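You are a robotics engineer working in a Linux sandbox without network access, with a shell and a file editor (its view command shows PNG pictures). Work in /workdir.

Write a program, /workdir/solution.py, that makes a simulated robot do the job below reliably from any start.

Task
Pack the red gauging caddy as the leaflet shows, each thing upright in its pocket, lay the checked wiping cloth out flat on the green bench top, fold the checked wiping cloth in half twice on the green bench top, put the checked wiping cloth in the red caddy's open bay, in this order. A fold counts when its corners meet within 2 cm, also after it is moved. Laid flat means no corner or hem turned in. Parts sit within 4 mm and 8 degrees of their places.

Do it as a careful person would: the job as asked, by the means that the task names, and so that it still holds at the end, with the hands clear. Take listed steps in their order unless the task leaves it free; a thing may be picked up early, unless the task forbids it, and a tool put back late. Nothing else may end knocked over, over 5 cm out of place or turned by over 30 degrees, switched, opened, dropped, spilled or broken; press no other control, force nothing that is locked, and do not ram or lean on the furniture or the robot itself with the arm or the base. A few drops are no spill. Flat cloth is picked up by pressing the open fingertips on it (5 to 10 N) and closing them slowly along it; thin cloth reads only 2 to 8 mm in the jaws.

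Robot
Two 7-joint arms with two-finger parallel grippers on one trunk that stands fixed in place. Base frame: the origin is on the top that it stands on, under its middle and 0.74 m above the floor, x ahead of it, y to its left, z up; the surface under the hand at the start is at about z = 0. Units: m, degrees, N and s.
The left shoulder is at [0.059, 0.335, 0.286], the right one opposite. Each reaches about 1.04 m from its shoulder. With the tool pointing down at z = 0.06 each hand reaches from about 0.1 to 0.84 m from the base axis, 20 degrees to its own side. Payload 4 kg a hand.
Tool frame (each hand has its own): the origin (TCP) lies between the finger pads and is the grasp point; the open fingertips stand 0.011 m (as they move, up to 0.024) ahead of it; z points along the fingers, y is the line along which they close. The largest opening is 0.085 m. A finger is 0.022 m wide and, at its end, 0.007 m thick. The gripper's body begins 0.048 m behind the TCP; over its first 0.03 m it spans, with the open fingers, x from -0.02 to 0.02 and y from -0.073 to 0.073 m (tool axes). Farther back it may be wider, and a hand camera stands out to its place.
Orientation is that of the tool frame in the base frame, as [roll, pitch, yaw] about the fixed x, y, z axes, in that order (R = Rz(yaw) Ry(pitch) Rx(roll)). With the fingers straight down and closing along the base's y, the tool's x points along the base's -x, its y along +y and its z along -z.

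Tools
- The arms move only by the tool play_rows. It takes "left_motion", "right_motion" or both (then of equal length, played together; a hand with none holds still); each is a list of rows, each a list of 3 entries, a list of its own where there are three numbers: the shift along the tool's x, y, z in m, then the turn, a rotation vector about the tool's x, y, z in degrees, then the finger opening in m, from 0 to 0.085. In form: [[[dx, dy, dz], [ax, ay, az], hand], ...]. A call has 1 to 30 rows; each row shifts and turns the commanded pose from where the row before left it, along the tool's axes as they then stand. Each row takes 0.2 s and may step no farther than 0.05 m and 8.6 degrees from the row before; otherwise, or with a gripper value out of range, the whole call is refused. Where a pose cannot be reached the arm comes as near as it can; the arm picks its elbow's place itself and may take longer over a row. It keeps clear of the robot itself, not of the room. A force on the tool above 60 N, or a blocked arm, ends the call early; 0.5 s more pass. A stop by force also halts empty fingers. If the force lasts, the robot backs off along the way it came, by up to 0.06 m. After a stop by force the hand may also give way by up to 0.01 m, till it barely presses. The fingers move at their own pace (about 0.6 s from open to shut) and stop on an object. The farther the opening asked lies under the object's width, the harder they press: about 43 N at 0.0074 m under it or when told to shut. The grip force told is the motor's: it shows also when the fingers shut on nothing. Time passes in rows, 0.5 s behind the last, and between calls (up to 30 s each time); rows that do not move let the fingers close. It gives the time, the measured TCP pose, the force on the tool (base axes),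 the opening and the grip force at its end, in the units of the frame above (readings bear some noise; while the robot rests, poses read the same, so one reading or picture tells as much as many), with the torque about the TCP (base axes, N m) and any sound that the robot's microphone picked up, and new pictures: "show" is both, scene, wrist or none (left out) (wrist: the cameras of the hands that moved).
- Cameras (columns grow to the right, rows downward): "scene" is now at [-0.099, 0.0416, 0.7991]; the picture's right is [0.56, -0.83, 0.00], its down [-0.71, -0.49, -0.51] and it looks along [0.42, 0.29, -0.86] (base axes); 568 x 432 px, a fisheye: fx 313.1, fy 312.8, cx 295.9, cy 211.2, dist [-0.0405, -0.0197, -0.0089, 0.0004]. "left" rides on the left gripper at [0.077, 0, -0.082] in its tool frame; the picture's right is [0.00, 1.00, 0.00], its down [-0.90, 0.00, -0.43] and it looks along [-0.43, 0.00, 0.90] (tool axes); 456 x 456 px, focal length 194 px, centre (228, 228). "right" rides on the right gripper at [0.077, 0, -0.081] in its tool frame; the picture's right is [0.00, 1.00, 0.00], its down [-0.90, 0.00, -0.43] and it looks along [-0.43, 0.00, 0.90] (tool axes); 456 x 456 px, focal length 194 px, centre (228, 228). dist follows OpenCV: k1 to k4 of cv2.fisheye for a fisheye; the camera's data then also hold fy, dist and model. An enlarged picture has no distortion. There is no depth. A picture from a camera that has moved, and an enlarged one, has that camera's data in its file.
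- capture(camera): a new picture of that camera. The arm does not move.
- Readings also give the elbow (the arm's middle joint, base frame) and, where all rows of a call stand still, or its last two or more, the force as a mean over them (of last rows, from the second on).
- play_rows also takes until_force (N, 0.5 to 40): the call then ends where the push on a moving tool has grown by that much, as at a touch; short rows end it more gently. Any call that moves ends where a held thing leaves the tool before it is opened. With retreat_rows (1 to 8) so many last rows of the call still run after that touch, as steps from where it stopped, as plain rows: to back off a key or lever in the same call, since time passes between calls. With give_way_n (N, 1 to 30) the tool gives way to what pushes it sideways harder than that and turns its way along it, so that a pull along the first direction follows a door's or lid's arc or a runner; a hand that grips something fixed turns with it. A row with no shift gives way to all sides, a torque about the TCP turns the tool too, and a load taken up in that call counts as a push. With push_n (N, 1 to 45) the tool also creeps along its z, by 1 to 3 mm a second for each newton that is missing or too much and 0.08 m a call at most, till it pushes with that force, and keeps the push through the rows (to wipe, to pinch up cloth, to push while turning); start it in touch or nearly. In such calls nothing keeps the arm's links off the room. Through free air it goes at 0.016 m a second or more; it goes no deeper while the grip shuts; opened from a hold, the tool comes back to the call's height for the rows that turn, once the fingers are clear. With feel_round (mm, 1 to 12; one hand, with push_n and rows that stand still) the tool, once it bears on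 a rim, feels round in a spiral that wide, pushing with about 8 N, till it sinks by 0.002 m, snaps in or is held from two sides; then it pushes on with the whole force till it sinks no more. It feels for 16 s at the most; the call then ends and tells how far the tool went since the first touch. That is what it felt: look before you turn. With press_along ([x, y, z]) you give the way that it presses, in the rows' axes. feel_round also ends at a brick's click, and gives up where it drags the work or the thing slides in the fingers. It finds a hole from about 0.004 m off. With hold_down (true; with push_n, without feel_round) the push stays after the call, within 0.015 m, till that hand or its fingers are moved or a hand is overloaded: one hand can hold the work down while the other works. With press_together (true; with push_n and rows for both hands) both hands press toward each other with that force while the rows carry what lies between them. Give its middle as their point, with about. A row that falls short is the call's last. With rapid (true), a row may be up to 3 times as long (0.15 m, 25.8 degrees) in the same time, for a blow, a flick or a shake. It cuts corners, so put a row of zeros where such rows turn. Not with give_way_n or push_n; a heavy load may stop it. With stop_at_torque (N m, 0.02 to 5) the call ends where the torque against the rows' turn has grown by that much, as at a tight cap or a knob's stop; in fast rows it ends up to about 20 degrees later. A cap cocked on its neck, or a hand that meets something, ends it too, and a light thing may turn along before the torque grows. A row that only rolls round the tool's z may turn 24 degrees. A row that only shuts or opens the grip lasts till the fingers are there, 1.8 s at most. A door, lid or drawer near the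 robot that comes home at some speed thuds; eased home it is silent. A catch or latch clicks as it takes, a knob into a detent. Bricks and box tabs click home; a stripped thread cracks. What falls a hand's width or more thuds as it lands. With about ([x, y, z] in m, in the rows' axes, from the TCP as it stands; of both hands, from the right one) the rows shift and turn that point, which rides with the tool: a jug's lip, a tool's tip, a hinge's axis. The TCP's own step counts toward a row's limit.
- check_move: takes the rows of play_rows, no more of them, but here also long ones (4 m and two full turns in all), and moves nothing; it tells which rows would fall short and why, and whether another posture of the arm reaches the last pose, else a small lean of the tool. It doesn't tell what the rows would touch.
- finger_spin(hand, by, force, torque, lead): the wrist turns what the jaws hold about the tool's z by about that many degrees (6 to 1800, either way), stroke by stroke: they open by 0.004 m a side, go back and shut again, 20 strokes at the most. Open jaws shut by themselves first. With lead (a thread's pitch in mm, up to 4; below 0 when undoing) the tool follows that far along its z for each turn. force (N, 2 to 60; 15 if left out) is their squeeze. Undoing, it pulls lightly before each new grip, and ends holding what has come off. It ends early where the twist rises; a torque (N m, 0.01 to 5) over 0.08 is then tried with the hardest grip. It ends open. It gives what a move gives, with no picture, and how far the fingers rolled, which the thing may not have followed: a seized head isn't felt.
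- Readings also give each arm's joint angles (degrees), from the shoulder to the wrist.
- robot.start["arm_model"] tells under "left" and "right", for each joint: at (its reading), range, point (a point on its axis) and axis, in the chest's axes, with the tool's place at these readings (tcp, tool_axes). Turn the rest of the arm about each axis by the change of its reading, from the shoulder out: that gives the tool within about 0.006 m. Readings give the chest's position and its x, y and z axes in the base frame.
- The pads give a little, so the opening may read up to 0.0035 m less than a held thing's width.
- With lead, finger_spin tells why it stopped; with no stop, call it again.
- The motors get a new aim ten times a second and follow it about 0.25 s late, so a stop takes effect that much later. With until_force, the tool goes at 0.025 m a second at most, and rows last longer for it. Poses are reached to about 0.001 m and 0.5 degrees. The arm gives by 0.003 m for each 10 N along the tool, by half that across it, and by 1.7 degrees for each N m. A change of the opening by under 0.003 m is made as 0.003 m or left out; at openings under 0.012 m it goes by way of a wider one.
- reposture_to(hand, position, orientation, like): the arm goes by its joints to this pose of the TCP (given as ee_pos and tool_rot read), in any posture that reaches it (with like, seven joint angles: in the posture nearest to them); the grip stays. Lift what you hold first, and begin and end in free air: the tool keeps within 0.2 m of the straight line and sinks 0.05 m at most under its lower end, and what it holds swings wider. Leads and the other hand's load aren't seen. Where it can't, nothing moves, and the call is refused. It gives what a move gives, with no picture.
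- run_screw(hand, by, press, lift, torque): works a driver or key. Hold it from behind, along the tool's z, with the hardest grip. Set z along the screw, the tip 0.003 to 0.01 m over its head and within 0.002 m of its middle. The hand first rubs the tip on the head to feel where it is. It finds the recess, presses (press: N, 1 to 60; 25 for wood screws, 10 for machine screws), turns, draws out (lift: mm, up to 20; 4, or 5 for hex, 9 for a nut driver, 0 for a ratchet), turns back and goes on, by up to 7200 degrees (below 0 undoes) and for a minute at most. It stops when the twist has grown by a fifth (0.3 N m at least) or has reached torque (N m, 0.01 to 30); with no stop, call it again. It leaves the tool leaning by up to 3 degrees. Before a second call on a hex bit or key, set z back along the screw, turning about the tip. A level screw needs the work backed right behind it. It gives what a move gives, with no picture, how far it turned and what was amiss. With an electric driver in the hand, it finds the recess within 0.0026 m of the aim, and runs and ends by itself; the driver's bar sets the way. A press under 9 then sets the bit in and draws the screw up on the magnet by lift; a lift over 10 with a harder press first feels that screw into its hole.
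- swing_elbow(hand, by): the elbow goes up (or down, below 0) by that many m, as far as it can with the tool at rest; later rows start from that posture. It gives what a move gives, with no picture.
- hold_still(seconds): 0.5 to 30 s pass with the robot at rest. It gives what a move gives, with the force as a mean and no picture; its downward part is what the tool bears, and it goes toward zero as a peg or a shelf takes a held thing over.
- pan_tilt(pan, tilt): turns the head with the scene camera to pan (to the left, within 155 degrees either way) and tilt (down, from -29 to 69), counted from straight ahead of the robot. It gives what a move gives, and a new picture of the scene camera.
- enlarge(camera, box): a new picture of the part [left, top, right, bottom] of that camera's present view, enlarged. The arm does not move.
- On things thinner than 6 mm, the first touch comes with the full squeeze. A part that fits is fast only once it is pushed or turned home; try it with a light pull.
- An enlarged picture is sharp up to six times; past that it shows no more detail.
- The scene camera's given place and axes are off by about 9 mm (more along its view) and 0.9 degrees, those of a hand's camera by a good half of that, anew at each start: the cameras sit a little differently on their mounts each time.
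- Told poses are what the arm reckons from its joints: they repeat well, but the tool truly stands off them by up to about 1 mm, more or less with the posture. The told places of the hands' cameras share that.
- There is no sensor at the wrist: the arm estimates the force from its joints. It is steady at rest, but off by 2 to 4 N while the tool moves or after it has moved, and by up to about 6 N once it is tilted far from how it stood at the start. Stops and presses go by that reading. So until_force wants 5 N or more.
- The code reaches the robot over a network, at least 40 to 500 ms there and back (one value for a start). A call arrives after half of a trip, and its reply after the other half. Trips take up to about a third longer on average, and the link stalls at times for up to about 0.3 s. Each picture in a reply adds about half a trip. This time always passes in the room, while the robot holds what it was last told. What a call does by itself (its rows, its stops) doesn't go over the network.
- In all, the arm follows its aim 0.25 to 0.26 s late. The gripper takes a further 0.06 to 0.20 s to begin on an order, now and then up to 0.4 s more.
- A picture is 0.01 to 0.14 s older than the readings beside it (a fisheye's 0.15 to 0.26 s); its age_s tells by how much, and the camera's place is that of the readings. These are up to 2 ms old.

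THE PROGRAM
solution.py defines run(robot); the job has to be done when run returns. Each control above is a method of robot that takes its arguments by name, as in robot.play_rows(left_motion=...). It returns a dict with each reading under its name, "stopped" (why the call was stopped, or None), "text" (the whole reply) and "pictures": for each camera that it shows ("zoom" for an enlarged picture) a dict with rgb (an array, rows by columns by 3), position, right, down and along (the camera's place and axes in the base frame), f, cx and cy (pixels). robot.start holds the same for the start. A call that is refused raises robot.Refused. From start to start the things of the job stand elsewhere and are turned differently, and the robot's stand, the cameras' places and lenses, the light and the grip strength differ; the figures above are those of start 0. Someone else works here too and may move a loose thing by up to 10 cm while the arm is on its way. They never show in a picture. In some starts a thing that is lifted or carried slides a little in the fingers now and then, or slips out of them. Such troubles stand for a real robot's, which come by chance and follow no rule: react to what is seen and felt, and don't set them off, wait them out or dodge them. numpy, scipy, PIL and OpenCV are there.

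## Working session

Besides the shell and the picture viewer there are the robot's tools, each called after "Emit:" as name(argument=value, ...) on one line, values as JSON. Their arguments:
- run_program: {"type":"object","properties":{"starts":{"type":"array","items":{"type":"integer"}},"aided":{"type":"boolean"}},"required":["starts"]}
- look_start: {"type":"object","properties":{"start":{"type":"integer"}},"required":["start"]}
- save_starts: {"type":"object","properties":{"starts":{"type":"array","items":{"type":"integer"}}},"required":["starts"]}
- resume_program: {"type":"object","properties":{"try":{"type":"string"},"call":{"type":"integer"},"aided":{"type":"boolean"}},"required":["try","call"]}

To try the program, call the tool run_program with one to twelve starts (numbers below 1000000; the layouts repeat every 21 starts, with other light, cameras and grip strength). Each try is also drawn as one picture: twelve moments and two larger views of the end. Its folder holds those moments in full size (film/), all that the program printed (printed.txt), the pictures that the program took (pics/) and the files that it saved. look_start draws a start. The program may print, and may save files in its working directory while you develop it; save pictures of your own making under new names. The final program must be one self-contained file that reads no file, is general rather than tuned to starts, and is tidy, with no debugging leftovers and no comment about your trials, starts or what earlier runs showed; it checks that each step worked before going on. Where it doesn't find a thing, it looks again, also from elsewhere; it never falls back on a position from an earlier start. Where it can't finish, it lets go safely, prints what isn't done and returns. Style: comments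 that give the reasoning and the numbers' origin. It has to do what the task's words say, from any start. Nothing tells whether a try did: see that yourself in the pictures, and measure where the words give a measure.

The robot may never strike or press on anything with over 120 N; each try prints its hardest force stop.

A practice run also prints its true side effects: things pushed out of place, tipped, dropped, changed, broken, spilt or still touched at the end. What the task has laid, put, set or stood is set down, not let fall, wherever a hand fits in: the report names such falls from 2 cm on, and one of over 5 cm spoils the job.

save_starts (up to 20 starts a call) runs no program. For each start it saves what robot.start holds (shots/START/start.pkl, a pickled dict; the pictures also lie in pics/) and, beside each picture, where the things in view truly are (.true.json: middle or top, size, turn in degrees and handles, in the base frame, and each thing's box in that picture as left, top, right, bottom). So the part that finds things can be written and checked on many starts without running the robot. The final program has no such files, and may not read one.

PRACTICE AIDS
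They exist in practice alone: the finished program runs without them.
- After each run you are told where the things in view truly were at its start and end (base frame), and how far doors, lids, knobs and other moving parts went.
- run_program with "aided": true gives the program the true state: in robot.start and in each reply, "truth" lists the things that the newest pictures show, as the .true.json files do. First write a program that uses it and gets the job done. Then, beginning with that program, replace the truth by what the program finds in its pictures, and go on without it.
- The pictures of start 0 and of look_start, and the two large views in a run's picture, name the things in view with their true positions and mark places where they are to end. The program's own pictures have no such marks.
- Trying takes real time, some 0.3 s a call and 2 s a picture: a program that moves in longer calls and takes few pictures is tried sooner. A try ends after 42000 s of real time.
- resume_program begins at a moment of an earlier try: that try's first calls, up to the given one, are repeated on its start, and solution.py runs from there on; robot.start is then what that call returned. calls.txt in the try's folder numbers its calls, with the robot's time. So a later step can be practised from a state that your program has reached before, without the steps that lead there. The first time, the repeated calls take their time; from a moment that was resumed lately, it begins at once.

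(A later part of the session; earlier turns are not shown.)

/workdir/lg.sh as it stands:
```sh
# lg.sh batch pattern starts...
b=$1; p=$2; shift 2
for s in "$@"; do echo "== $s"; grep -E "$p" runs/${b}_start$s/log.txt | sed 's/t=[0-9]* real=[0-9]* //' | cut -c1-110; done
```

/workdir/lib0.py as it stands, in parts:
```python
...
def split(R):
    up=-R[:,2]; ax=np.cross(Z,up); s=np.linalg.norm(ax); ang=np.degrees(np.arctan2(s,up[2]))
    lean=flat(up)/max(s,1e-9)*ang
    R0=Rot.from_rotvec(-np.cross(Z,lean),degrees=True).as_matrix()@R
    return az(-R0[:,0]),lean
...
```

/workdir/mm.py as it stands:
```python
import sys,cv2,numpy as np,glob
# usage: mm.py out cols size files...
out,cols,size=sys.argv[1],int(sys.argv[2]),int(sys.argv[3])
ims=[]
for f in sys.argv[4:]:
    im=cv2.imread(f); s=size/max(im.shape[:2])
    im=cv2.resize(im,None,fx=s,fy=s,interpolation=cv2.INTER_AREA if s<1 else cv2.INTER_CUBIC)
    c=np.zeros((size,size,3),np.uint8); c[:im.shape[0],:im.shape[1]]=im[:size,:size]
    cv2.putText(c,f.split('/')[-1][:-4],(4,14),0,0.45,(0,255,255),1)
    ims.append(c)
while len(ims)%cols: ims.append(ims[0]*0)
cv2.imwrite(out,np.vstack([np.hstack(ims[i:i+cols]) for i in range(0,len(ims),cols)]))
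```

```bash
cd /workdir; ls runs/ | grep 021; for s in runs/021_start*; do echo == $s; grep -E "VAR|^F2|^slid|^held|^hang|^over|^down|^BAY|faces|  over" $s/log.txt | tail -14; done | cut -c1-170
```

```text
021_start0
021_start1
021_start10
021_start11
021_start12
021_start13
021_start4
021_start5
021_start6
021_start7
021_start8
021_start9
== runs/021_start0
VAR a 0.055 rise 0 twist 0 stroke 2 0.0035 tow False
== runs/021_start1
held   abs 808,316,3 816,314,3 830,-1,11 822,3,1
F2     max 13 | 0,0,6 4,-6,5 3,-10,4 -7,-3,1 | open 0.27 top 30
F2     abs 828,5,6 832,-1,5 831,-5,4 821,2,1
slid   max 11 | 0,0,-4 6,2,-8 11,1,-8 4,-8,-6 | open 0.26 top 28
slid   abs 809,315,-4 815,317,-8 820,316,-8 812,308,-6
  over 34
  faces 4.1 F [-5.9, 4.2, -4.1]
held   max 13 | 0,0,2 6,3,-3 11,1,-3 5,-9,-5 | open 0.28 top 28
hang   max 113 | 0,0,220 8,-1,222 8,2,219 -71,61,168 | open 0.08 top 227
over   max 99 | 0,0,208 34,24,181 50,47,181 25,78,152 | open 0.11 top 217
over   abs 410,79,208 444,103,181 460,127,181 436,157,152
down   max 61 | 0,0,43 11,-8,38 13,-11,39 4,39,5 | open 0.24 top 50
BAY    max 53 | 0,0,27 6,-8,17 10,-8,11 -8,41,5 | open 0.27 top 33
BAY    abs 536,79,27 542,71,17 546,71,11 528,120,5
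== runs/021_start10
held   abs 808,320,-4 815,314,4 832,-3,11 820,3,1
F2     max 16 | 0,0,8 2,-2,4 1,0,3 -10,8,1 | open 0.27 top 28
F2     abs 830,-6,8 832,-8,4 832,-6,3 820,3,1
slid   max 15 | 0,0,-2 4,1,-6 3,-1,-6 -6,-11,-4 | open 0.27 top 28
slid   abs 814,316,-2 817,317,-6 817,315,-6 808,305,-4
  over 33
  faces 4.1 F [-0.3, 5.5, -1.8]
held   max 18 | 0,0,10 4,1,2 4,-1,0 -4,-13,-2 | open 0.26 top 28
hang   max 92 | 0,0,193 13,-6,197 57,28,215 58,71,205 | open 0.08 top 221
over   max 52 | 0,0,209 31,11,195 31,14,195 32,30,181 | open 0.10 top 217
over   abs 410,75,209 441,86,195 441,89,195 442,105,181
down   max 70 | 0,0,44 6,-8,40 11,-4,38 -4,52,5 | open 0.22 top 47
BAY    max 65 | 0,0,9 6,-6,6 11,-2,6 -19,53,5 | open 0.26 top 39
BAY    abs 531,74,9 537,68,6 542,72,6 512,127,5
== runs/021_start11
held   abs 812,320,-2 817,316,2 832,-2,6 823,6,1
F2     max 16 | 0,0,7 1,-4,4 -4,-6,3 -13,2,1 | open 0.28 top 28
F2     abs 836,3,7 837,-1,4 832,-4,3 822,5,1
slid   max 15 | 0,0,-2 4,0,-6 7,-4,-4 -1,-14,-4 | open 0.27 top 28
slid   abs 812,320,-2 816,320,-6 819,315,-4 810,305,-4
  over 35
  faces 4.4 F [-7.2, 2.4, 0.6]
held   max 17 | 0,0,2 4,1,0 8,-4,0 0,-14,-4 | open 0.27 top 28
hang   max 53 | 0,0,226 8,-1,224 10,1,216 7,49,207 | open 0.07 top 226
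over   max 79 | 0,0,207 25,16,189 31,14,186 30,57,161 | open 0.11 top 214
over   abs 423,79,207 448,95,189 454,93,186 453,136,161
down   max 86 | 0,0,46 8,-6,39 7,-8,35 -23,66,4 | open 0.22 top 48
BAY    max 86 | 0,0,11 1,-6,9 -1,-5,7 -42,68,5 | open 0.26 top 36
BAY    abs 542,75,11 543,69,9 541,70,7 499,143,5
== runs/021_start12
held   abs 810,319,1 816,315,3 829,0,11 821,2,1
F2     max 12 | 0,0,6 2,-5,4 -1,-4,3 -8,0,1 | open 0.26 top 29
F2     abs 830,0,6 832,-5,4 829,-4,3 822,0,1
slid   max 12 | 0,0,-4 5,-1,-9 6,-4,-8 0,-11,-7 | open 0.26 top 29
slid   abs 813,318,-4 818,317,-9 819,314,-8 813,307,-7
  over 34
  faces 4.0 F [-4.7, 3.2, -1.1]
held   max 14 | 0,0,2 5,1,-3 6,-4,-3 2,-12,-5 | open 0.27 top 29
hang   max 119 | 0,0,212 6,-2,212 10,10,209 -33,102,169 | open 0.10 top 225
over   max 84 | 0,0,202 21,24,180 31,24,186 19,66,153 | open 0.11 top 216
over   abs 424,82,202 445,106,180 455,106,186 443,148,153
down   max 85 | 0,0,46 10,-4,41 11,-3,41 -22,66,4 | open 0.23 top 48
BAY    max 83 | 0,0,10 4,-5,7 6,-4,6 -37,67,5 | open 0.26 top 35
BAY    abs 536,74,10 540,69,7 542,69,6 499,141,5
== runs/021_start13
held   abs 809,315,1 815,313,4 832,-4,11 822,4,1
F2     max 16 | 0,0,5 5,-4,3 1,-4,2 -8,6,1 | open 0.28 top 28
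F2     abs 831,-4,5 836,-7,3 832,-8,2 822,2,1
slid   max 15 | 0,0,-6 4,4,-11 6,0,-8 -4,-9,-6 | open 0.26 top 28
slid   abs 812,315,-6 815,319,-11 817,315,-8 808,306,-6
  over 34
  faces 4.1 F [-6.1, 3.2, 4.3]
held   max 18 | 0,0,2 4,4,-1 7,-1,-1 -1,-13,-4 | open 0.28 top 28
hang   max 54 | 0,0,223 6,-1,224 4,3,217 6,50,209 | open 0.08 top 225
over   max 46 | 0,0,211 21,7,199 25,4,198 28,21,182 | open 0.10 top 217
over   abs 413,79,211 434,86,199 438,83,198 441,100,182
down   max 18 | 0,0,45 6,-4,45 6,-7,42 6,2,28 | open 0.23 top 50
BAY    max 13 | 0,0,10 5,-5,8 4,-8,7 -3,3,5 | open 0.26 top 34
BAY    abs 540,75,10 545,70,8 544,67,7 537,78,5
== runs/021_start4
held   abs 808,322,3 812,316,5 827,0,10 822,5,1
F2     max 11 | 0,0,5 -1,-2,3 -4,-4,3 -10,3,1 | open 0.27 top 28
F2     abs 832,2,5 832,0,3 828,-2,3 822,5,1
slid   max 12 | 0,0,-5 3,-1,-8 7,-7,-5 -1,-12,-6 | open 0.28 top 28
slid   abs 810,320,-5 812,319,-8 817,313,-5 809,308,-6
  over 35
  faces 4.3 F [-6.3, 4.3, 0.9]
held   max 18 | 0,0,11 1,0,-1 7,-7,0 -1,-12,-2 | open 0.27 top 28
hang   max 46 | 0,0,225 7,8,226 8,8,217 1,44,211 | open 0.07 top 226
over   max 62 | 0,0,216 15,-1,210 22,1,200 40,32,181 | open 0.10 top 216
over   abs 405,80,216 420,79,210 427,81,200 445,112,181
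down   max 78 | 0,0,56 32,-2,40 40,11,18 18,57,5 | open 0.22 top 56
BAY    max 59 | 0,0,13 1,1,7 0,10,5 -24,54,5 | open 0.25 top 33
BAY    abs 542,84,13 544,86,7 542,94,5 518,138,5
== runs/021_start5
held   abs 803,320,-3 824,310,2 827,-8,10 821,5,1
F2     max 17 | 0,0,15 -3,-4,8 12,-9,7 6,4,1 | open 0.27 top 28
F2     abs 815,-1,15 812,-5,8 827,-10,7 821,4,1
slid   max 30 | 0,0,12 3,0,-12 11,3,-16 -3,-3,-15 | open 0.26 top 25
slid   abs 810,314,12 813,314,-12 822,317,-16 808,311,-15
  over 34
  faces 3.8 F [-3.6, 14.1, -6.5]
held   max 18 | 0,0,12 -1,10,0 11,6,2 -5,-1,-5 | open 0.27 top 25
hang   max 37 | 0,0,219 8,16,230 15,9,223 6,37,220 | open 0.07 top 232
over   max 32 | 0,0,212 9,-2,217 6,-13,213 25,9,200 | open 0.10 top 223
over   abs 407,77,212 416,75,217 412,64,213 431,86,200
down   max 84 | 0,0,52 18,-1,51 39,45,21 25,69,10 | open 0.21 top 57
BAY    max 76 | 0,0,14 12,2,8 14,44,5 -3,75,5 | open 0.24 top 45
BAY    abs 534,71,14 546,74,8 548,115,5 531,146,5
== runs/021_start6
held   abs 807,320,-5 816,315,3 832,-3,8 820,3,1
F2     max 17 | 0,0,8 6,-5,3 2,-6,3 -9,1,1 | open 0.28 top 26
F2     abs 829,0,8 835,-5,3 831,-6,3 820,1,1
slid   max 15 | 0,0,-3 6,3,-11 8,-1,-9 1,-11,-6 | open 0.27 top 27
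slid   abs 808,316,-3 814,319,-11 816,315,-9 809,305,-6
  over 34
  faces 4.0 F [-3.8, 6.3, -1.9]
held   max 18 | 0,0,9 4,7,0 8,2,0 0,-10,-4 | open 0.28 top 27
hang   max 35 | 0,0,217 13,17,225 13,16,219 8,33,209 | open 0.07 top 226
over   max 59 | 0,0,210 33,9,196 39,8,197 42,28,178 | open 0.11 top 216
over   abs 401,80,210 434,89,196 440,88,197 443,107,178
down   max 58 | 0,0,44 19,-4,40 22,-5,41 16,40,5 | open 0.24 top 51
BAY    max 48 | 0,0,15 11,-5,6 16,-3,5 -1,42,5 | open 0.27 top 27
BAY    abs 530,78,15 541,73,6 546,75,5 530,120,5
== runs/021_start7
held   abs 807,322,2 812,313,6 828,-2,10 820,5,1
F2     max 15 | 0,0,5 2,-4,3 -4,-6,3 -11,3,1 | open 0.27 top 27
F2     abs 831,-1,5 833,-4,3 827,-7,3 820,2,1
slid   max 15 | 0,0,-6 4,1,-10 9,-6,-6 -1,-13,-6 | open 0.26 top 28
slid   abs 810,320,-6 814,320,-10 820,313,-6 810,306,-6
  over 35
  faces 3.9 F [-5.6, 8.3, -2.0]
held   max 20 | 0,0,8 1,1,0 8,-7,1 -1,-16,-4 | open 0.27 top 28
hang   max 31 | 0,0,224 6,3,225 8,1,215 3,25,207 | open 0.07 top 225
over   max 56 | 0,0,215 19,2,207 27,1,195 37,25,181 | open 0.11 top 215
over   abs 406,78,215 425,80,207 433,79,195 443,103,181
down   max 24 | 0,0,50 7,-4,44 6,-10,37 8,-1,28 | open 0.23 top 50
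BAY    max 10 | 0,0,10 1,-4,8 -3,-8,7 -8,-1,5 | open 0.27 top 36
BAY    abs 542,76,10 543,72,8 539,68,7 534,76,5
== runs/021_start8
held   abs 807,323,2 814,315,4 830,-1,11 817,6,1
F2     max 16 | 0,0,7 1,-5,3 1,-10,2 -11,0,1 | open 0.28 top 26
F2     abs 829,5,7 830,0,3 831,-5,2 818,5,1
slid   max 16 | 0,0,-5 5,-1,-10 11,-1,-11 1,-12,-5 | open 0.27 top 26
slid   abs 808,316,-5 813,315,-10 819,315,-11 809,304,-5
  over 33
  faces 4.1 F [-4.5, 8.3, 3.2]
held   max 19 | 0,0,9 4,1,-1 11,1,-1 1,-13,-5 | open 0.28 top 26
hang   max 27 | 0,0,219 9,9,223 11,9,221 6,25,209 | open 0.07 top 225
over   max 23 | 0,0,211 3,-8,212 2,-12,211 13,-3,193 | open 0.10 top 216
over   abs 402,80,211 405,71,212 404,68,211 415,77,193
down   max 34 | 0,0,45 13,-6,42 23,-8,38 22,2,19 | open 0.25 top 47
BAY    max 17 | 0,0,10 6,-8,9 10,-13,8 1,1,5 | open 0.27 top 36
BAY    abs 536,79,10 542,71,9 546,66,8 537,80,5
== runs/021_start9
held   abs 810,317,-1 818,313,2 832,-2,12 827,4,1
F2     max 11 | 0,0,6 3,-3,3 0,-4,3 -6,4,1 | open 0.28 top 28
F2     abs 834,-2,6 837,-5,3 834,-6,3 827,1,1
slid   max 13 | 0,0,-2 4,3,-6 7,-3,-4 -1,-9,-6 | open 0.27 top 28
slid   abs 815,315,-2 819,318,-6 822,313,-4 814,306,-6
  over 33
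  faces 3.9 F [-6.8, 2.3, -2.8]
held   max 14 | 0,0,5 4,3,0 8,-4,-1 1,-11,-4 | open 0.27 top 28
hang   max 112 | 0,0,204 4,-1,206 21,14,207 -4,109,191 | open 0.09 top 222
over   max 97 | 0,0,205 30,32,174 45,30,185 37,81,167 | open 0.12 top 214
over   abs 413,76,205 443,108,174 458,106,185 450,158,167
down   max 88 | 0,0,40 6,-7,37 4,-9,33 -4,74,5 | open 0.22 top 47
BAY    max 85 | 0,0,12 2,-6,7 -1,-8,6 -18,76,5 | open 0.25 top 41
BAY    abs 536,72,12 538,66,7 535,64,6 518,148,5
```

```bash
cd /workdir; for s in 1 12 9 7; do ls runs/021_start$s/pics | tail -9 | tr '\n' ' '; echo; done; F=""; for s in 1 12 9 7; do F="$F $(ls runs/021_start$s/pics/*zoom*.png | tail -6 | tr '\n' ' ')"; done; python mm.py /tmp/a.png 6 300 $F
```

```text
096_zoom.png 102_zoom.json 102_zoom.png 106_zoom.json 106_zoom.png 110_zoom.json 110_zoom.png 116_zoom.json 116_zoom.png 
102_zoom.png 108_zoom.json 108_zoom.png 111_zoom.json 111_zoom.png 115_zoom.json 115_zoom.png 122_zoom.json 122_zoom.png 
098_zoom.png 104_zoom.json 104_zoom.png 107_zoom.json 107_zoom.png 111_zoom.json 111_zoom.png 118_zoom.json 118_zoom.png 
135_zoom.png 141_zoom.json 141_zoom.png 144_zoom.json 144_zoom.png 148_zoom.json 148_zoom.png 154_zoom.json 154_zoom.png 
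```

View /tmp/a.png

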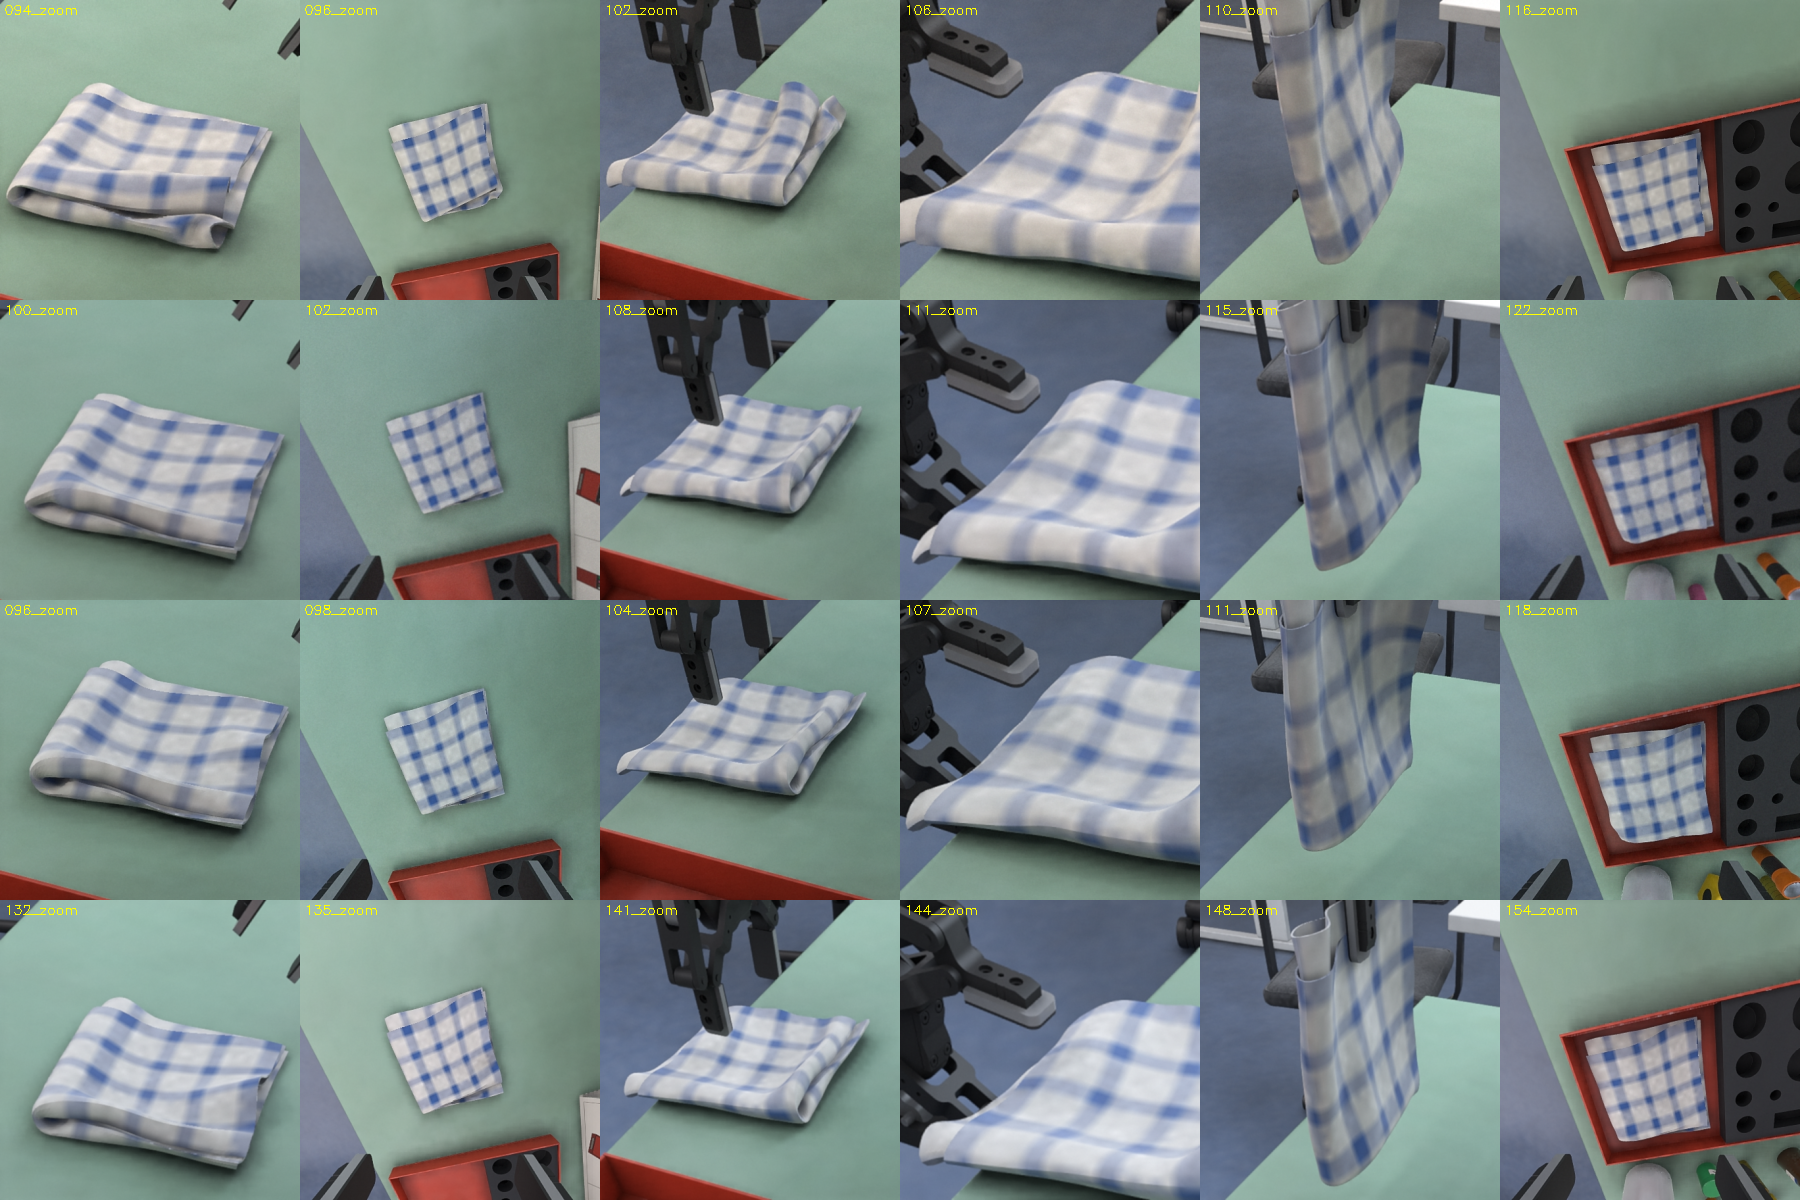

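```bash
cd /workdir; cat kin.py; ls shots/0/pics; python - <<'E'
import json,glob,numpy as np,cv2
t=json.load(open(glob.glob('shots/0/pics/*scene*.true.json')[0]))
print(type(t), (t if isinstance(t,list) else t.keys()))
E
ls pics | head -30; ls runs | awk -F_ '{print $1}' | uniq | tr '\n' ' '
```

```text
import pickle,numpy as np
from scipy.spatial.transform import Rotation as Rot
np.set_printoptions(precision=3,suppress=True,linewidth=200)
S=pickle.load(open('/workdir/shots/4/start.pkl','rb')); BM=np.array([[1,1,0],[-1,1,0],[0,0,2**.5]])/2**.5
def fk(h,q):
    m=S['arm_model'][h]; R=np.eye(3); t=np.array(S['chest position']); P=[];A=[]
    for a,p,q0,qi in zip(m['axis'],m['point'],m['at'],q):
        a=np.array(a);p=np.array(p); P.append(R@p+t); A.append(R@a)
        Q=Rot.from_rotvec(a/np.linalg.norm(a)*np.radians(qi-q0)).as_matrix(); t=t+R@(p-Q@p); R=R@Q
    return np.array(P),np.array(A),R@m['tcp']+t,R@np.array(m['tool_axes']).T
if __name__=='__main__':
    for h,q in [('right',[80.3,66.0,52.4,46.0,-46.8,43.9,-0.1]),('right',[78.0,90.0,64.0,2.0,-40.3,55.6,-38.2]),('left',[-42.7,64.8,-11.9,49.7,11.7,66.4,-12.5]),('right',[68.7,60.0,12.6,46.1,2.6,37.4,-21.6]),('right',[78.7,80.9,21.7,12.5,1.0,40,0]),('right',[49.4,68.9,-54.8,43.5,-101.0,-54.4,130.8])]:
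        P,A,t,R=fk(h,q); print(h,'elbow',P[3]@BM.T,'wrist',P[5]@BM.T,'dist',np.linalg.norm(P[5]-P[1]).round(3),'tcp',t@BM.T,'z',R[:,2]@BM.T,'x',R[:,0]@BM.T)
000_left.json
000_left.png
000_left.true.json
000_right.json
000_right.png
000_right.true.json
000_scene.json
000_scene.png
000_scene.true.json
<class 'dict'> dict_keys(['time_s', 'things'])
003 004 005 006 007 008 009 010 011 012 013 014 015 016 017 018 019 020 021 
```

View /workdir/start0/pics/000_scene.png

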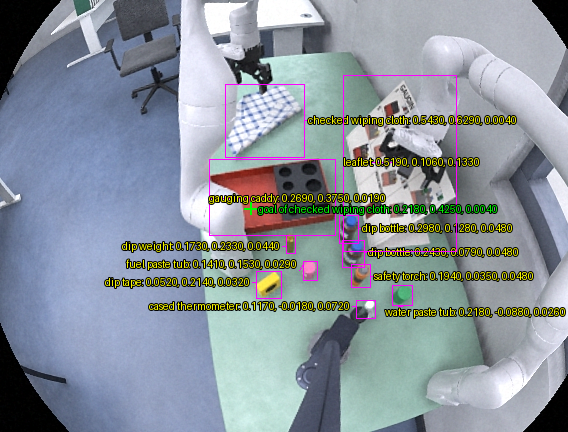

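```bash
cd /workdir; ls runs/003*/pics runs/004*/pics | head -70; python - <<'E'
import json,glob,numpy as np,cv2,pickle
t=json.load(open('shots/0/pics/000_scene.true.json'))
for x in t['things']: print({k:v for k,v in x.items() if k not in('own_corners','corners')})
S=pickle.load(open('shots/0/start.pkl','rb')); print(S.keys()); print(S['arm_model']['left']); print({k:v for k,v in S['pictures']['scene'].items() if k!='rgb'})
E
```

```text
runs/003_start8/pics:
000_left.json
000_left.png
000_right.json
000_right.png
000_scene.json
000_scene.png
001_zoom.json
001_zoom.png
002_scene.json
002_scene.png
003_right.json
003_right.png
003_scene.json
003_scene.png
004_zoom.json
004_zoom.png
005_zoom.json
005_zoom.png
006_zoom.json
006_zoom.png
008_scene.json
008_scene.png
009_zoom.json
009_zoom.png
010_zoom.json
010_zoom.png
011_zoom.json
011_zoom.png

runs/004_start9/pics:
000_left.json
000_left.png
000_right.json
000_right.png
000_scene.json
000_scene.png
002_left.json
002_left.png
003_zoom.json
003_zoom.png
004_left.json
004_left.png
006_zoom.json
006_zoom.png
007_left.json
007_left.png
008_zoom.json
008_zoom.png
009_zoom.json
009_zoom.png
010_zoom.json
010_zoom.png
011_zoom.json
011_zoom.png
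012_zoom.json
012_zoom.png
{'name': 'dip bottle', 'centre': [0.298, 0.128, 0.048], 'size': [0.046, 0.046, 0.095], 'yaw': -137.0, 'tilt': 0, 'foot_top_z': [0.0, 0.095], 'box': [339, 215, 358, 243]}
{'name': 'dip bottle', 'centre': [0.243, 0.079, 0.048], 'size': [0.046, 0.046, 0.095], 'yaw': -117.0, 'tilt': 0, 'foot_top_z': [0.0, 0.095], 'box': [342, 240, 364, 267]}
{'name': 'dip tape', 'centre': [0.052, 0.214, 0.032], 'size': [0.024, 0.06, 0.064], 'yaw': -108.0, 'tilt': 0, 'foot_top_z': [0.0, 0.064], 'box': [256, 271, 281, 298]}
{'name': 'water paste tub', 'centre': [0.218, -0.088, 0.026], 'size': [0.039, 0.039, 0.052], 'yaw': 87.0, 'tilt': 0, 'foot_top_z': [0.0, 0.052], 'box': [392, 285, 412, 305]}
{'name': 'fuel paste tub', 'centre': [0.141, 0.153, 0.029], 'size': [0.033, 0.033, 0.058], 'yaw': -145.0, 'tilt': 0, 'foot_top_z': [0.0, 0.058], 'box': [303, 261, 317, 280]}
{'name': 'dip weight', 'centre': [0.173, 0.233, 0.044], 'size': [0.022, 0.022, 0.088], 'yaw': -79.0, 'tilt': 0, 'foot_top_z': [0.0, 0.088], 'box': [286, 235, 295, 253]}
{'name': 'safety torch', 'centre': [0.194, 0.035, 0.048], 'size': [0.032, 0.032, 0.096], 'yaw': 150.0, 'tilt': 0, 'foot_top_z': [0.0, 0.096], 'box': [351, 264, 370, 287]}
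{'name': 'cased thermometer', 'centre': [0.117, -0.018, 0.072], 'size': [0.018, 0.018, 0.136], 'yaw': -135.0, 'tilt': 0, 'foot_top_z': [0.004, 0.14], 'box': [356, 300, 375, 318]}
{'name': 'checked wiping cloth', 'centre': [0.543, 0.629, 0.004], 'top_z': 0.026, 'lies_open': 0.69, 'box': [225, 84, 304, 157]}
{'name': 'green bench top', 'top': [0.403, 0.304, 0.0], 'size': [1.48, 0.7], 'yaw': -135.0}
{'name': "red caddy's open bay", 'top': [0.218, 0.425, 0.004], 'size': [0.194, 0.194], 'yaw': -135.0}
{'name': 'leaflet', 'centre': [0.519, 0.106, 0.133], 'size': [0.42, 0.193, 0.265], 'yaw': -142.0, 'tilt': 0, 'foot_top_z': [0.0, 0.265], 'box': [343, 75, 456, 251]}
{'name': 'gauging caddy', 'centre': [0.269, 0.375, 0.019], 'size': [0.202, 0.344, 0.038], 'yaw': -135.0, 'tilt': 0, 'foot_top_z': [0.0, 0.038], 'box': [209, 159, 335, 235]}
dict_keys(['stopped', 'text', 't', 'left_ee_pos', 'left_tool_rot', 'left_ft_force', 'left_wrist_torque', 'left_grip_width', 'left_gripper_force', 'left_joint angles', 'left_elbow', 'right_ee_pos', 'right_tool_rot', 'right_ft_force', 'right_wrist_torque', 'right_grip_width', 'right_gripper_force', 'right_joint angles', 'right_elbow', 'chest position', 'chest axes', 'head pan, tilt', 'pictures', 'arm_model'])
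{'at': [-9.29, 20.43, 29.67, 94.25, -10.75, 68.17, -138.54], 'range': [[-175.0, 175.0], [-126.0, 126.0], [-175.0, 175.0], [2.0, 145.0], [-175.0, 175.0], [-117.0, 117.0], [-175.0, 175.0]], 'point': [[0.06, 0.33, -0.1283], [0.0591, 0.3353, 0.0], [0.1306, 0.3534, 0.1972], [0.2069, 0.3603, 0.3932], [0.3558, 0.4833, 0.3146], [0.4296, 0.5483, 0.2752], [0.4297, 0.5481, 0.1078]], 'axis': [[0.0, 0.0, -1.0], [-0.1614, 0.9869, 0.0], [0.3445, 0.0563, 0.9371], [-0.5981, 0.7826, 0.1728], [0.6961, 0.6141, -0.3719], [-0.6617, 0.7498, -0.0003], [0.0001, -0.0003, -1.0]], 'slides': [False, False, False, False, False, False, False], 'tcp': [0.4298, 0.548, -0.0343], 'tool_axes': [[-1.0, 0.0006, -0.0001], [0.0006, 1.0, -0.0003], [0.0001, -0.0003, -1.0]]}
{'position': array([-0.099 ,  0.0416,  0.7991]), 'right': array([ 0.5641, -0.8257,  0.    ]), 'down': array([-0.7104, -0.4854, -0.5096]), 'along': array([ 0.4208,  0.2875, -0.8604]), 'f': 313.1, 'cx': 295.9, 'cy': 211.2, 'fy': 312.8, 'dist': array([-0.0405, -0.0197, -0.0089,  0.0004]), 'model': 'fisheye', 'age_s': 0.259}
```

```bash
cd /workdir; python mm.py /tmp/a.png 3 560 runs/003_start8/pics/00{1,4,5,6,9}_zoom.png runs/003_start8/pics/010_zoom.png; python - <<'E'
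import json,glob,numpy as np,cv2
im=np.full((900,900,3),255,np.uint8)
def P(x,y): return (int(600-y*1400),int(800-x*1400))
col={'dip bottle':(200,80,0),'dip tape':(0,200,230),'water paste tub':(0,160,0),'fuel paste tub':(200,100,250),'dip weight':(0,110,140),'safety torch':(0,120,255),'cased thermometer':(0,0,0)}
mind=[]
for d in sorted(glob.glob('shots/*')):
    n=int(d.split('/')[1])
    if n in(21,22,42,45,60,1003,1018): continue
    T={}
    for f in glob.glob(d+'/pics/*.true.json'):
        for x in json.load(open(f))['things']: T[(x['name'],tuple(x.get('centre',x.get('top'))))]=x
    th=[x for x in T.values() if x['name'] in col]
    for x in T.values():
        if x['name'] in col: cv2.circle(im,P(*x['centre'][:2]),int(x['size'][1]*350),col[x['name']],1)
        if x['name'] in('leaflet','gauging caddy'):
            a=np.radians(x['yaw']); e=np.array([np.cos(a),np.sin(a)]); f=np.array([-e[1],e[0]]); c=np.array(x['centre'][:2]); s=x['size']
            cv2.polylines(im,[np.array([P(*(c+e*s[0]/2*i+f*s[1]/2*j)) for i,j in((1,1),(1,-1),(-1,-1),(-1,1))])],True,(0,0,255) if 'caddy' in x['name'] else (150,150,150),1)
    g=min((np.hypot(*(np.array(a['centre'][:2])-b['centre'][:2]))-max(a['size'][:2])/2-max(b['size'][:2])/2,a['name'],b['name']) for a in th for b in th if a is not b)
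    print(n,len(th),'%.3f'%g[0],g[1:],[ (x['yaw']) for x in th if 'tape' in x['name']],[x['tilt'] for x in th if x['tilt']])
for y in(.33,-.33): cv2.circle(im,P(.06,y),70,(0,0,0),2)
cv2.circle(im,P(0,0),5,(0,0,0),-1)
cv2.imwrite('/tmp/b.png',im)
E
```

```text
0 8 0.027 ('dip bottle', 'safety torch') [-108.0] []
1 8 0.031 ('water paste tub', 'safety torch') [154.0] []
10 8 0.035 ('dip bottle', 'safety torch') [-68.0] []
11 8 0.038 ('dip weight', 'fuel paste tub') [86.0] []
12 8 0.055 ('dip bottle', 'cased thermometer') [-109.0] []
13 8 0.028 ('dip tape', 'fuel paste tub') [46.0] []
14 8 0.032 ('dip bottle', 'dip weight') [-107.0] []
15 8 0.063 ('water paste tub', 'dip bottle') [-18.0] []
16 8 0.039 ('water paste tub', 'dip bottle') [1.0] []
17 8 0.034 ('dip bottle', 'fuel paste tub') [49.0] []
19 8 0.014 ('water paste tub', 'dip tape') [-45.0] []
2 8 0.034 ('dip weight', 'water paste tub') [85.0] []
20 8 0.026 ('dip bottle', 'dip bottle') [-13.0] []
24 8 0.026 ('fuel paste tub', 'safety torch') [-177.0] []
39 8 0.049 ('dip tape', 'dip bottle') [89.0] []
4 8 0.042 ('dip bottle', 'fuel paste tub') [-93.0] []
5 8 0.030 ('water paste tub', 'dip bottle') [100.0] []
6 8 0.037 ('dip weight', 'fuel paste tub') [-54.0] []
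7 8 0.037 ('dip weight', 'water paste tub') [62.0] []
8 8 0.026 ('dip weight', 'dip bottle') [-76.0] []
9 8 0.043 ('dip weight', 'safety torch') [-72.0] []
```

View /tmp/a.png

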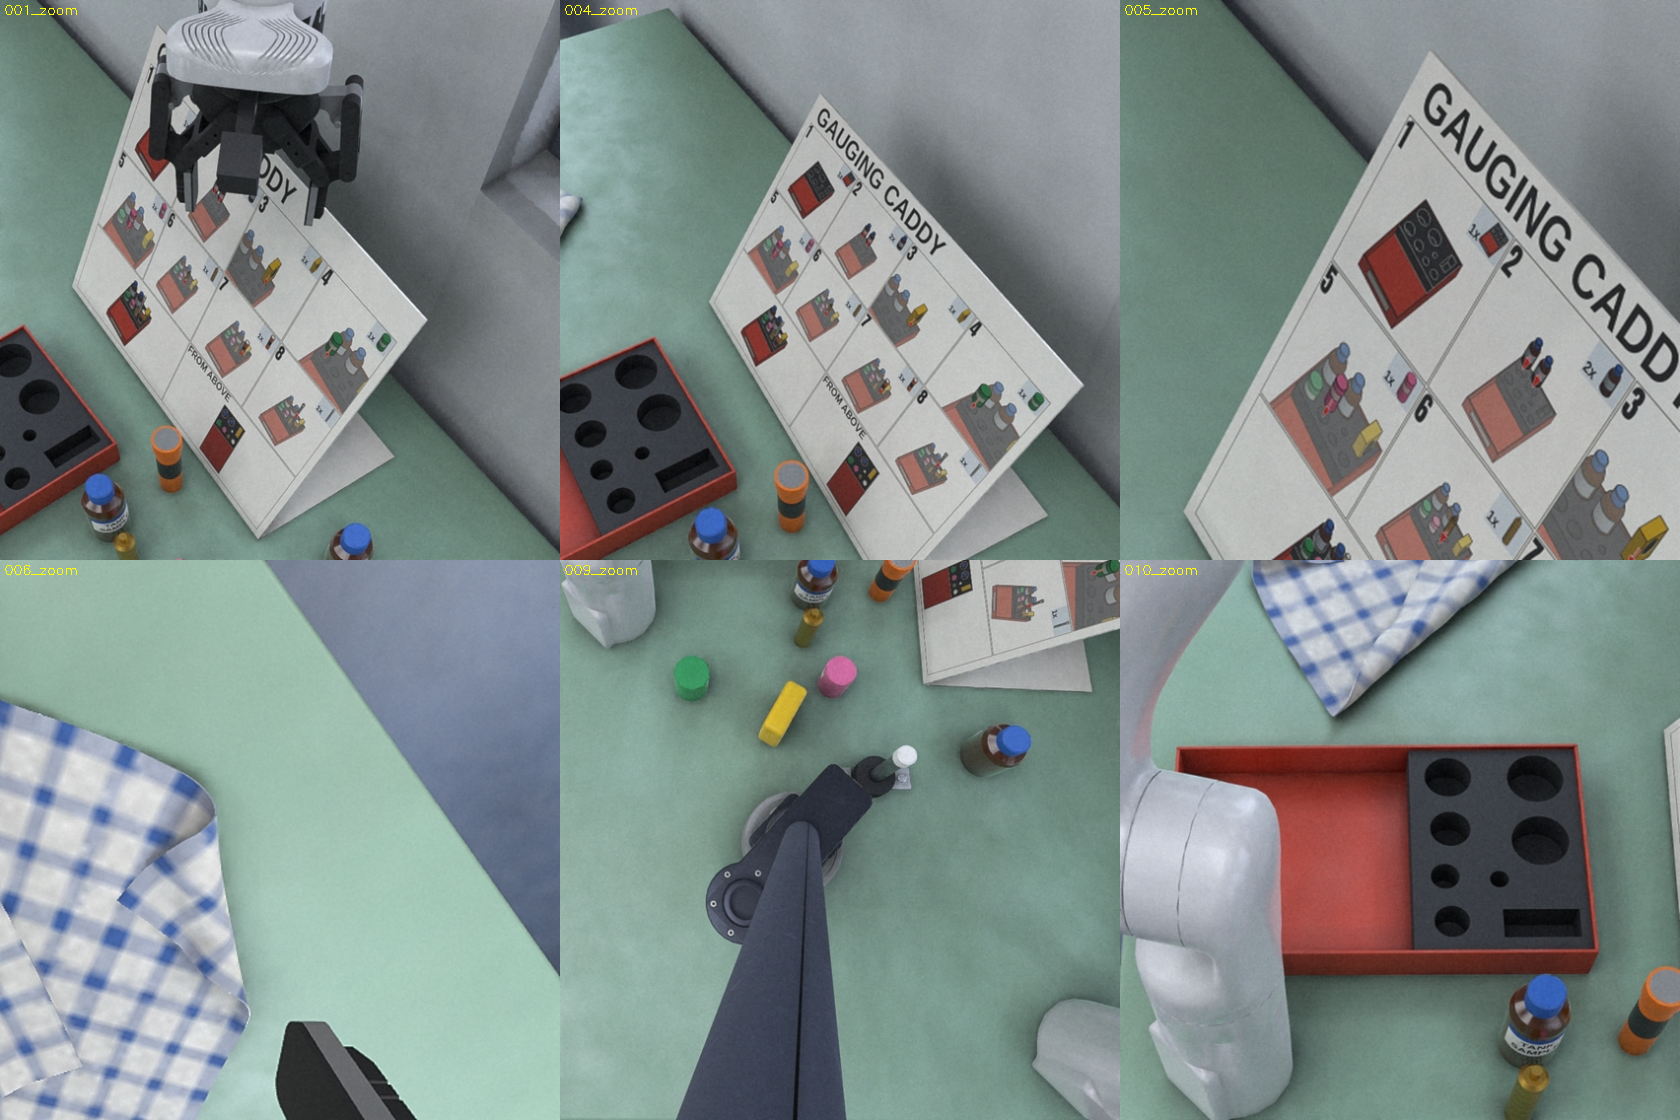

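View /tmp/b.png

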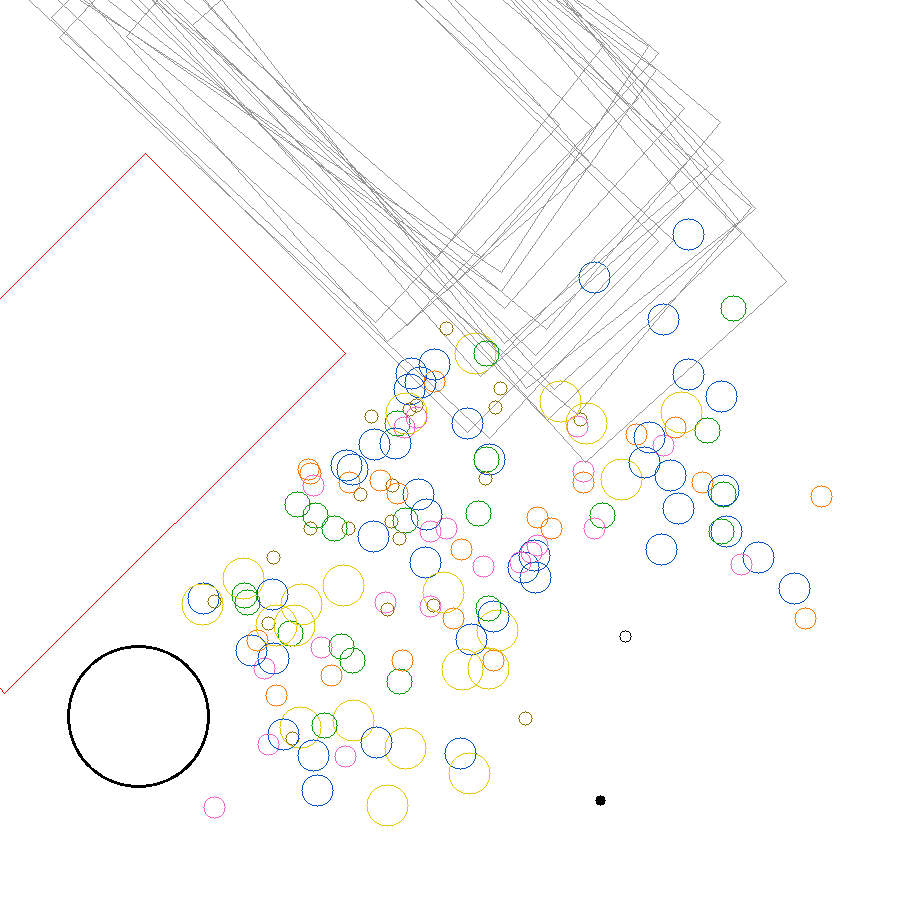

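```bash
cd /workdir; bash lg.sh 021 "VAR|TURNED|FLAP|STROKE|TOW|FLAT|M1|SHORT|STOP|STRIP|ABORT" 0 1 4 5 7 9 12 13; ls runs/021_start1/top*
```

```text
== 0
VAR a 0.055 rise 0 twist 0 stroke 2 0.0035 tow False
TURNED 15 -> 21
FLAP 2 err -51,-6,6 open 0.9
STROKE 2 0.0035 D 170 -> err 90 z 48 open 0.94 moved 77
STROKE 2 0.0035 D 90 -> err 28 z -40 open 0.95 moved 16
left SHORT at [0.4597 0.9431 0.0623] err [ 0.0001 -0.0027 -0.0077] q [-56.4, 82.1, 25.4, 2.0, -25.1, 95.8, 34.
left SHORT at [0.4638 0.9427 0.0545] err [ 0.0005 -0.0047 -0.0155] q [-55.9, 82.8, 40.9, 1.5, -40.6, 95.6, 33.
left SHORT at [0.4696 0.9366 0.0907] err [-0.0002  0.2428 -0.1793] q [-55.2, 79.8, 45.0, 1.7, -44.6, 97.9, 33.
FLAT m 859,155,0 th 5 short 13,4,0,9 z -39,1,6,1 0.96 0.012
FLAT m 791,91,0 th 5 short -2,6,-4,5 z 1,1,6,1 1.0 0.01
  M1 pr 650,78,0 lean 43
right SHORT at [0.3993 0.46   0.1553] err [ 0.0119 -0.0347  0.0502] q [58.1, 66.5, -42.4, 49.5, -102.8, -46.0,
right SHORT at [0.3995 0.4599 0.1549] err [ 0.0051 -0.0432  0.1218] q [58.0, 66.5, -42.3, 49.6, -102.7, -45.9,
ABORT right pinch
== 1
VAR a 0.055 rise 0 twist 25 stroke 1 0.0055 tow False
TURNED 24 -> 21
FLAP 2 err -48,-6,13 open 0.9
STROKE 1 0.0055 D 172 -> err 76 z 46 open 0.96 moved 70
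STROKE 1 0.0055 D 76 -> err 6 z -10 open 0.99 moved 0
FLAT m 831,136,0 th 9 short 4,2,2,5 z -10,1,13,1 0.99 0.013
FLAT m 791,95,0 th 8 short 3,2,0,4 z 1,1,13,1 0.99 0.013
  M1 pr 650,74,0 lean 41
M1 2-1:8,-5,12 3-0:10,-3,3 0.52 0.017
STRIP off 47,-93,0 err 79 len 317
STRIP off 4,-1,0 err -2 len 312
== 4
VAR a 0.055 rise 1 twist 15 stroke 1 0.0055 tow True
TURNED 22 -> 21
FLAP 2 err -34,-4,10 open 0.88
STROKE 1 0.0055 D 170 -> err 77 z 45 open 0.96 moved 72
STROKE 1 0.0055 D 77 -> err 20 z -32 open 0.97 moved 0
TOW 1 d13 445 d02 422 0.97
FLAT m 817,148,0 th 11 short 22,-6,6,7 z -45,1,9,1 0.97 0.009
FLAT m 786,110,0 th 12 short 0,0,-2,3 z 1,1,9,1 1.0 0.009
  M1 pr 647,81,0 lean 40
M1 2-1:5,-6,10 3-0:6,-7,3 0.52 0.018
STRIP off 50,-94,0 err 79 len 319
STRIP off 2,0,0 err -3 len 314
== 5
VAR a 0.067 rise 1 twist 25 stroke 0 0.0055 tow True
TURNED 34 -> 21
FLAP 2 err -49,-3,11 open 0.9
STROKE 0 0.0055 D 171 -> err 9 z 1 open 0.98 moved 20
TOW 1 d13 446 d02 442 1.0
FLAT m 776,103,0 th 12 short 4,-2,0,3 z 1,1,10,1 1.0 0.01
  M1 pr 638,72,0 lean 38
right SHORT2 -1,-1,-7 [69.1, 59.7, 25.4, 50.4, -29.9, 32.6, 10.8]
M1 2-1:6,-12,10 3-0:21,-11,2 0.54 0.019
STRIP off 53,-97,0 err 80 len 318
STRIP off 4,-2,0 err -2 len 313
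== 7
VAR a 0.055 rise 1 twist 0 stroke 0 0.0035 tow True
TURNED 12 -> 22
FLAP 2 err -40,-6,10 open 0.89
STROKE 0 0.0035 D 169 -> err 139 z 3 open 0.92 moved 100
STROKE 0 0.0035 D 139 -> err 53 z -9 open 0.87 moved 16
TOW 1 d13 421 d02 376 0.75
FLAT m 847,190,0 th 14 short 64,7,35,21 z -133,-51,10,1 0.75 0.01
FLAT m 785,146,0 th 14 short 22,-3,5,6 z -50,1,10,1 0.98 0.01
FLAT m 784,116,0 th 15 short -1,2,-4,2 z -3,1,10,1 1.0 0.01
  M1 pr 647,79,0 lean 39
M1 2-1:8,-8,11 3-0:7,-8,3 0.53 0.016
STRIP off 51,-93,0 err 79 len 318
STRIP off 2,0,0 err -2 len 313
== 9
VAR a 0.067 rise 1 twist 0 stroke 1 0.0035 tow True
TURNED 18 -> 22
FLAP 2 err -52,-4,16 open 0.89
STROKE 1 0.0035 D 170 -> err 86 z 47 open 0.95 moved 76
STROKE 1 0.0035 D 86 -> err 5 z -5 open 0.98 moved 0
TOW 1 d13 445 d02 436 0.99
FLAT m 820,143,0 th 8 short 9,-3,4,5 z -22,1,14,1 0.99 0.014
FLAT m 787,97,0 th 8 short 2,0,1,4 z 1,1,14,1 0.99 0.014
  M1 pr 647,77,0 lean 41
right SHORT2 0,-2,-9 [70.8, 60.9, 31.6, 49.9, -38.6, 34.8, 14.9]
M1 2-1:6,-5,12 3-0:8,-5,3 0.52 0.018
STRIP off 49,-95,0 err 79 len 318
STRIP off 7,-1,0 err -3 len 312
== 12
VAR a 0.055 rise 1 twist 25 stroke 2 0.0035 tow True
TURNED 8 -> 20
FLAP 2 err -44,-10,13 open 0.9
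STROKE 2 0.0035 D 172 -> err 82 z 45 open 0.96 moved 80
STROKE 2 0.0035 D 82 -> err 15 z -24 open 0.98 moved 0
TOW 1 d13 446 d02 425 0.97
FLAT m 823,151,0 th 10 short 19,-5,6,6 z -42,1,12,1 0.97 0.012
FLAT m 788,104,0 th 11 short 2,0,0,4 z 3,1,12,1 1.0 0.012
  M1 pr 648,78,0 lean 40
right SHORT2 -1,0,-8 [70.9, 60.7, 31.0, 50.2, -37.5, 34.3, 14.2]
M1 2-1:8,-3,11 3-0:7,-5,3 0.52 0.017
STRIP off 48,-93,0 err 80 len 318
STRIP off 4,-1,0 err -2 len 314
== 13
VAR a 0.067 rise 0 twist 15 stroke 1 0.0035 tow False
TURNED 1 -> 21
FLAP 2 err -43,-5,10 open 0.9
STROKE 1 0.0035 D 171 -> err 16 z 32 open 0.98 moved 72
FLAT m 835,143,0 th 9 short 12,1,3,5 z -27,1,10,1 0.98 0.011
FLAT m 790,99,0 th 9 short 2,3,-2,4 z 1,1,10,1 0.99 0.01
  M1 pr 649,78,0 lean 41
right SHORT2 0,0,-7 [71.4, 60.9, 32.2, 49.7, -38.0, 34.9, 14.2]
M1 2-1:10,-8,11 3-0:7,-3,3 0.52 0.017
STRIP off 49,-94,0 err 80 len 317
STRIP off 5,-2,0 err -3 len 313
runs/021_start1/top_015_start.png
runs/021_start1/top_026_slid.png
runs/021_start1/top_049_flap2.png
runs/021_start1/top_067_open.png
runs/021_start1/top_114_strip.png
runs/021_start1/top_127_edge.png
runs/021_start1/top_153_f2.png
runs/021_start1/top_199_bay.png
```

```bash
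cd /workdir; python mm.py /tmp/a.png 6 300 $(for s in 1 4 7 12; do ls runs/021_start$s/top_*{start,slid,flap2,open,strip,edge}.png | sort; done)
```

```text
(no output)
```

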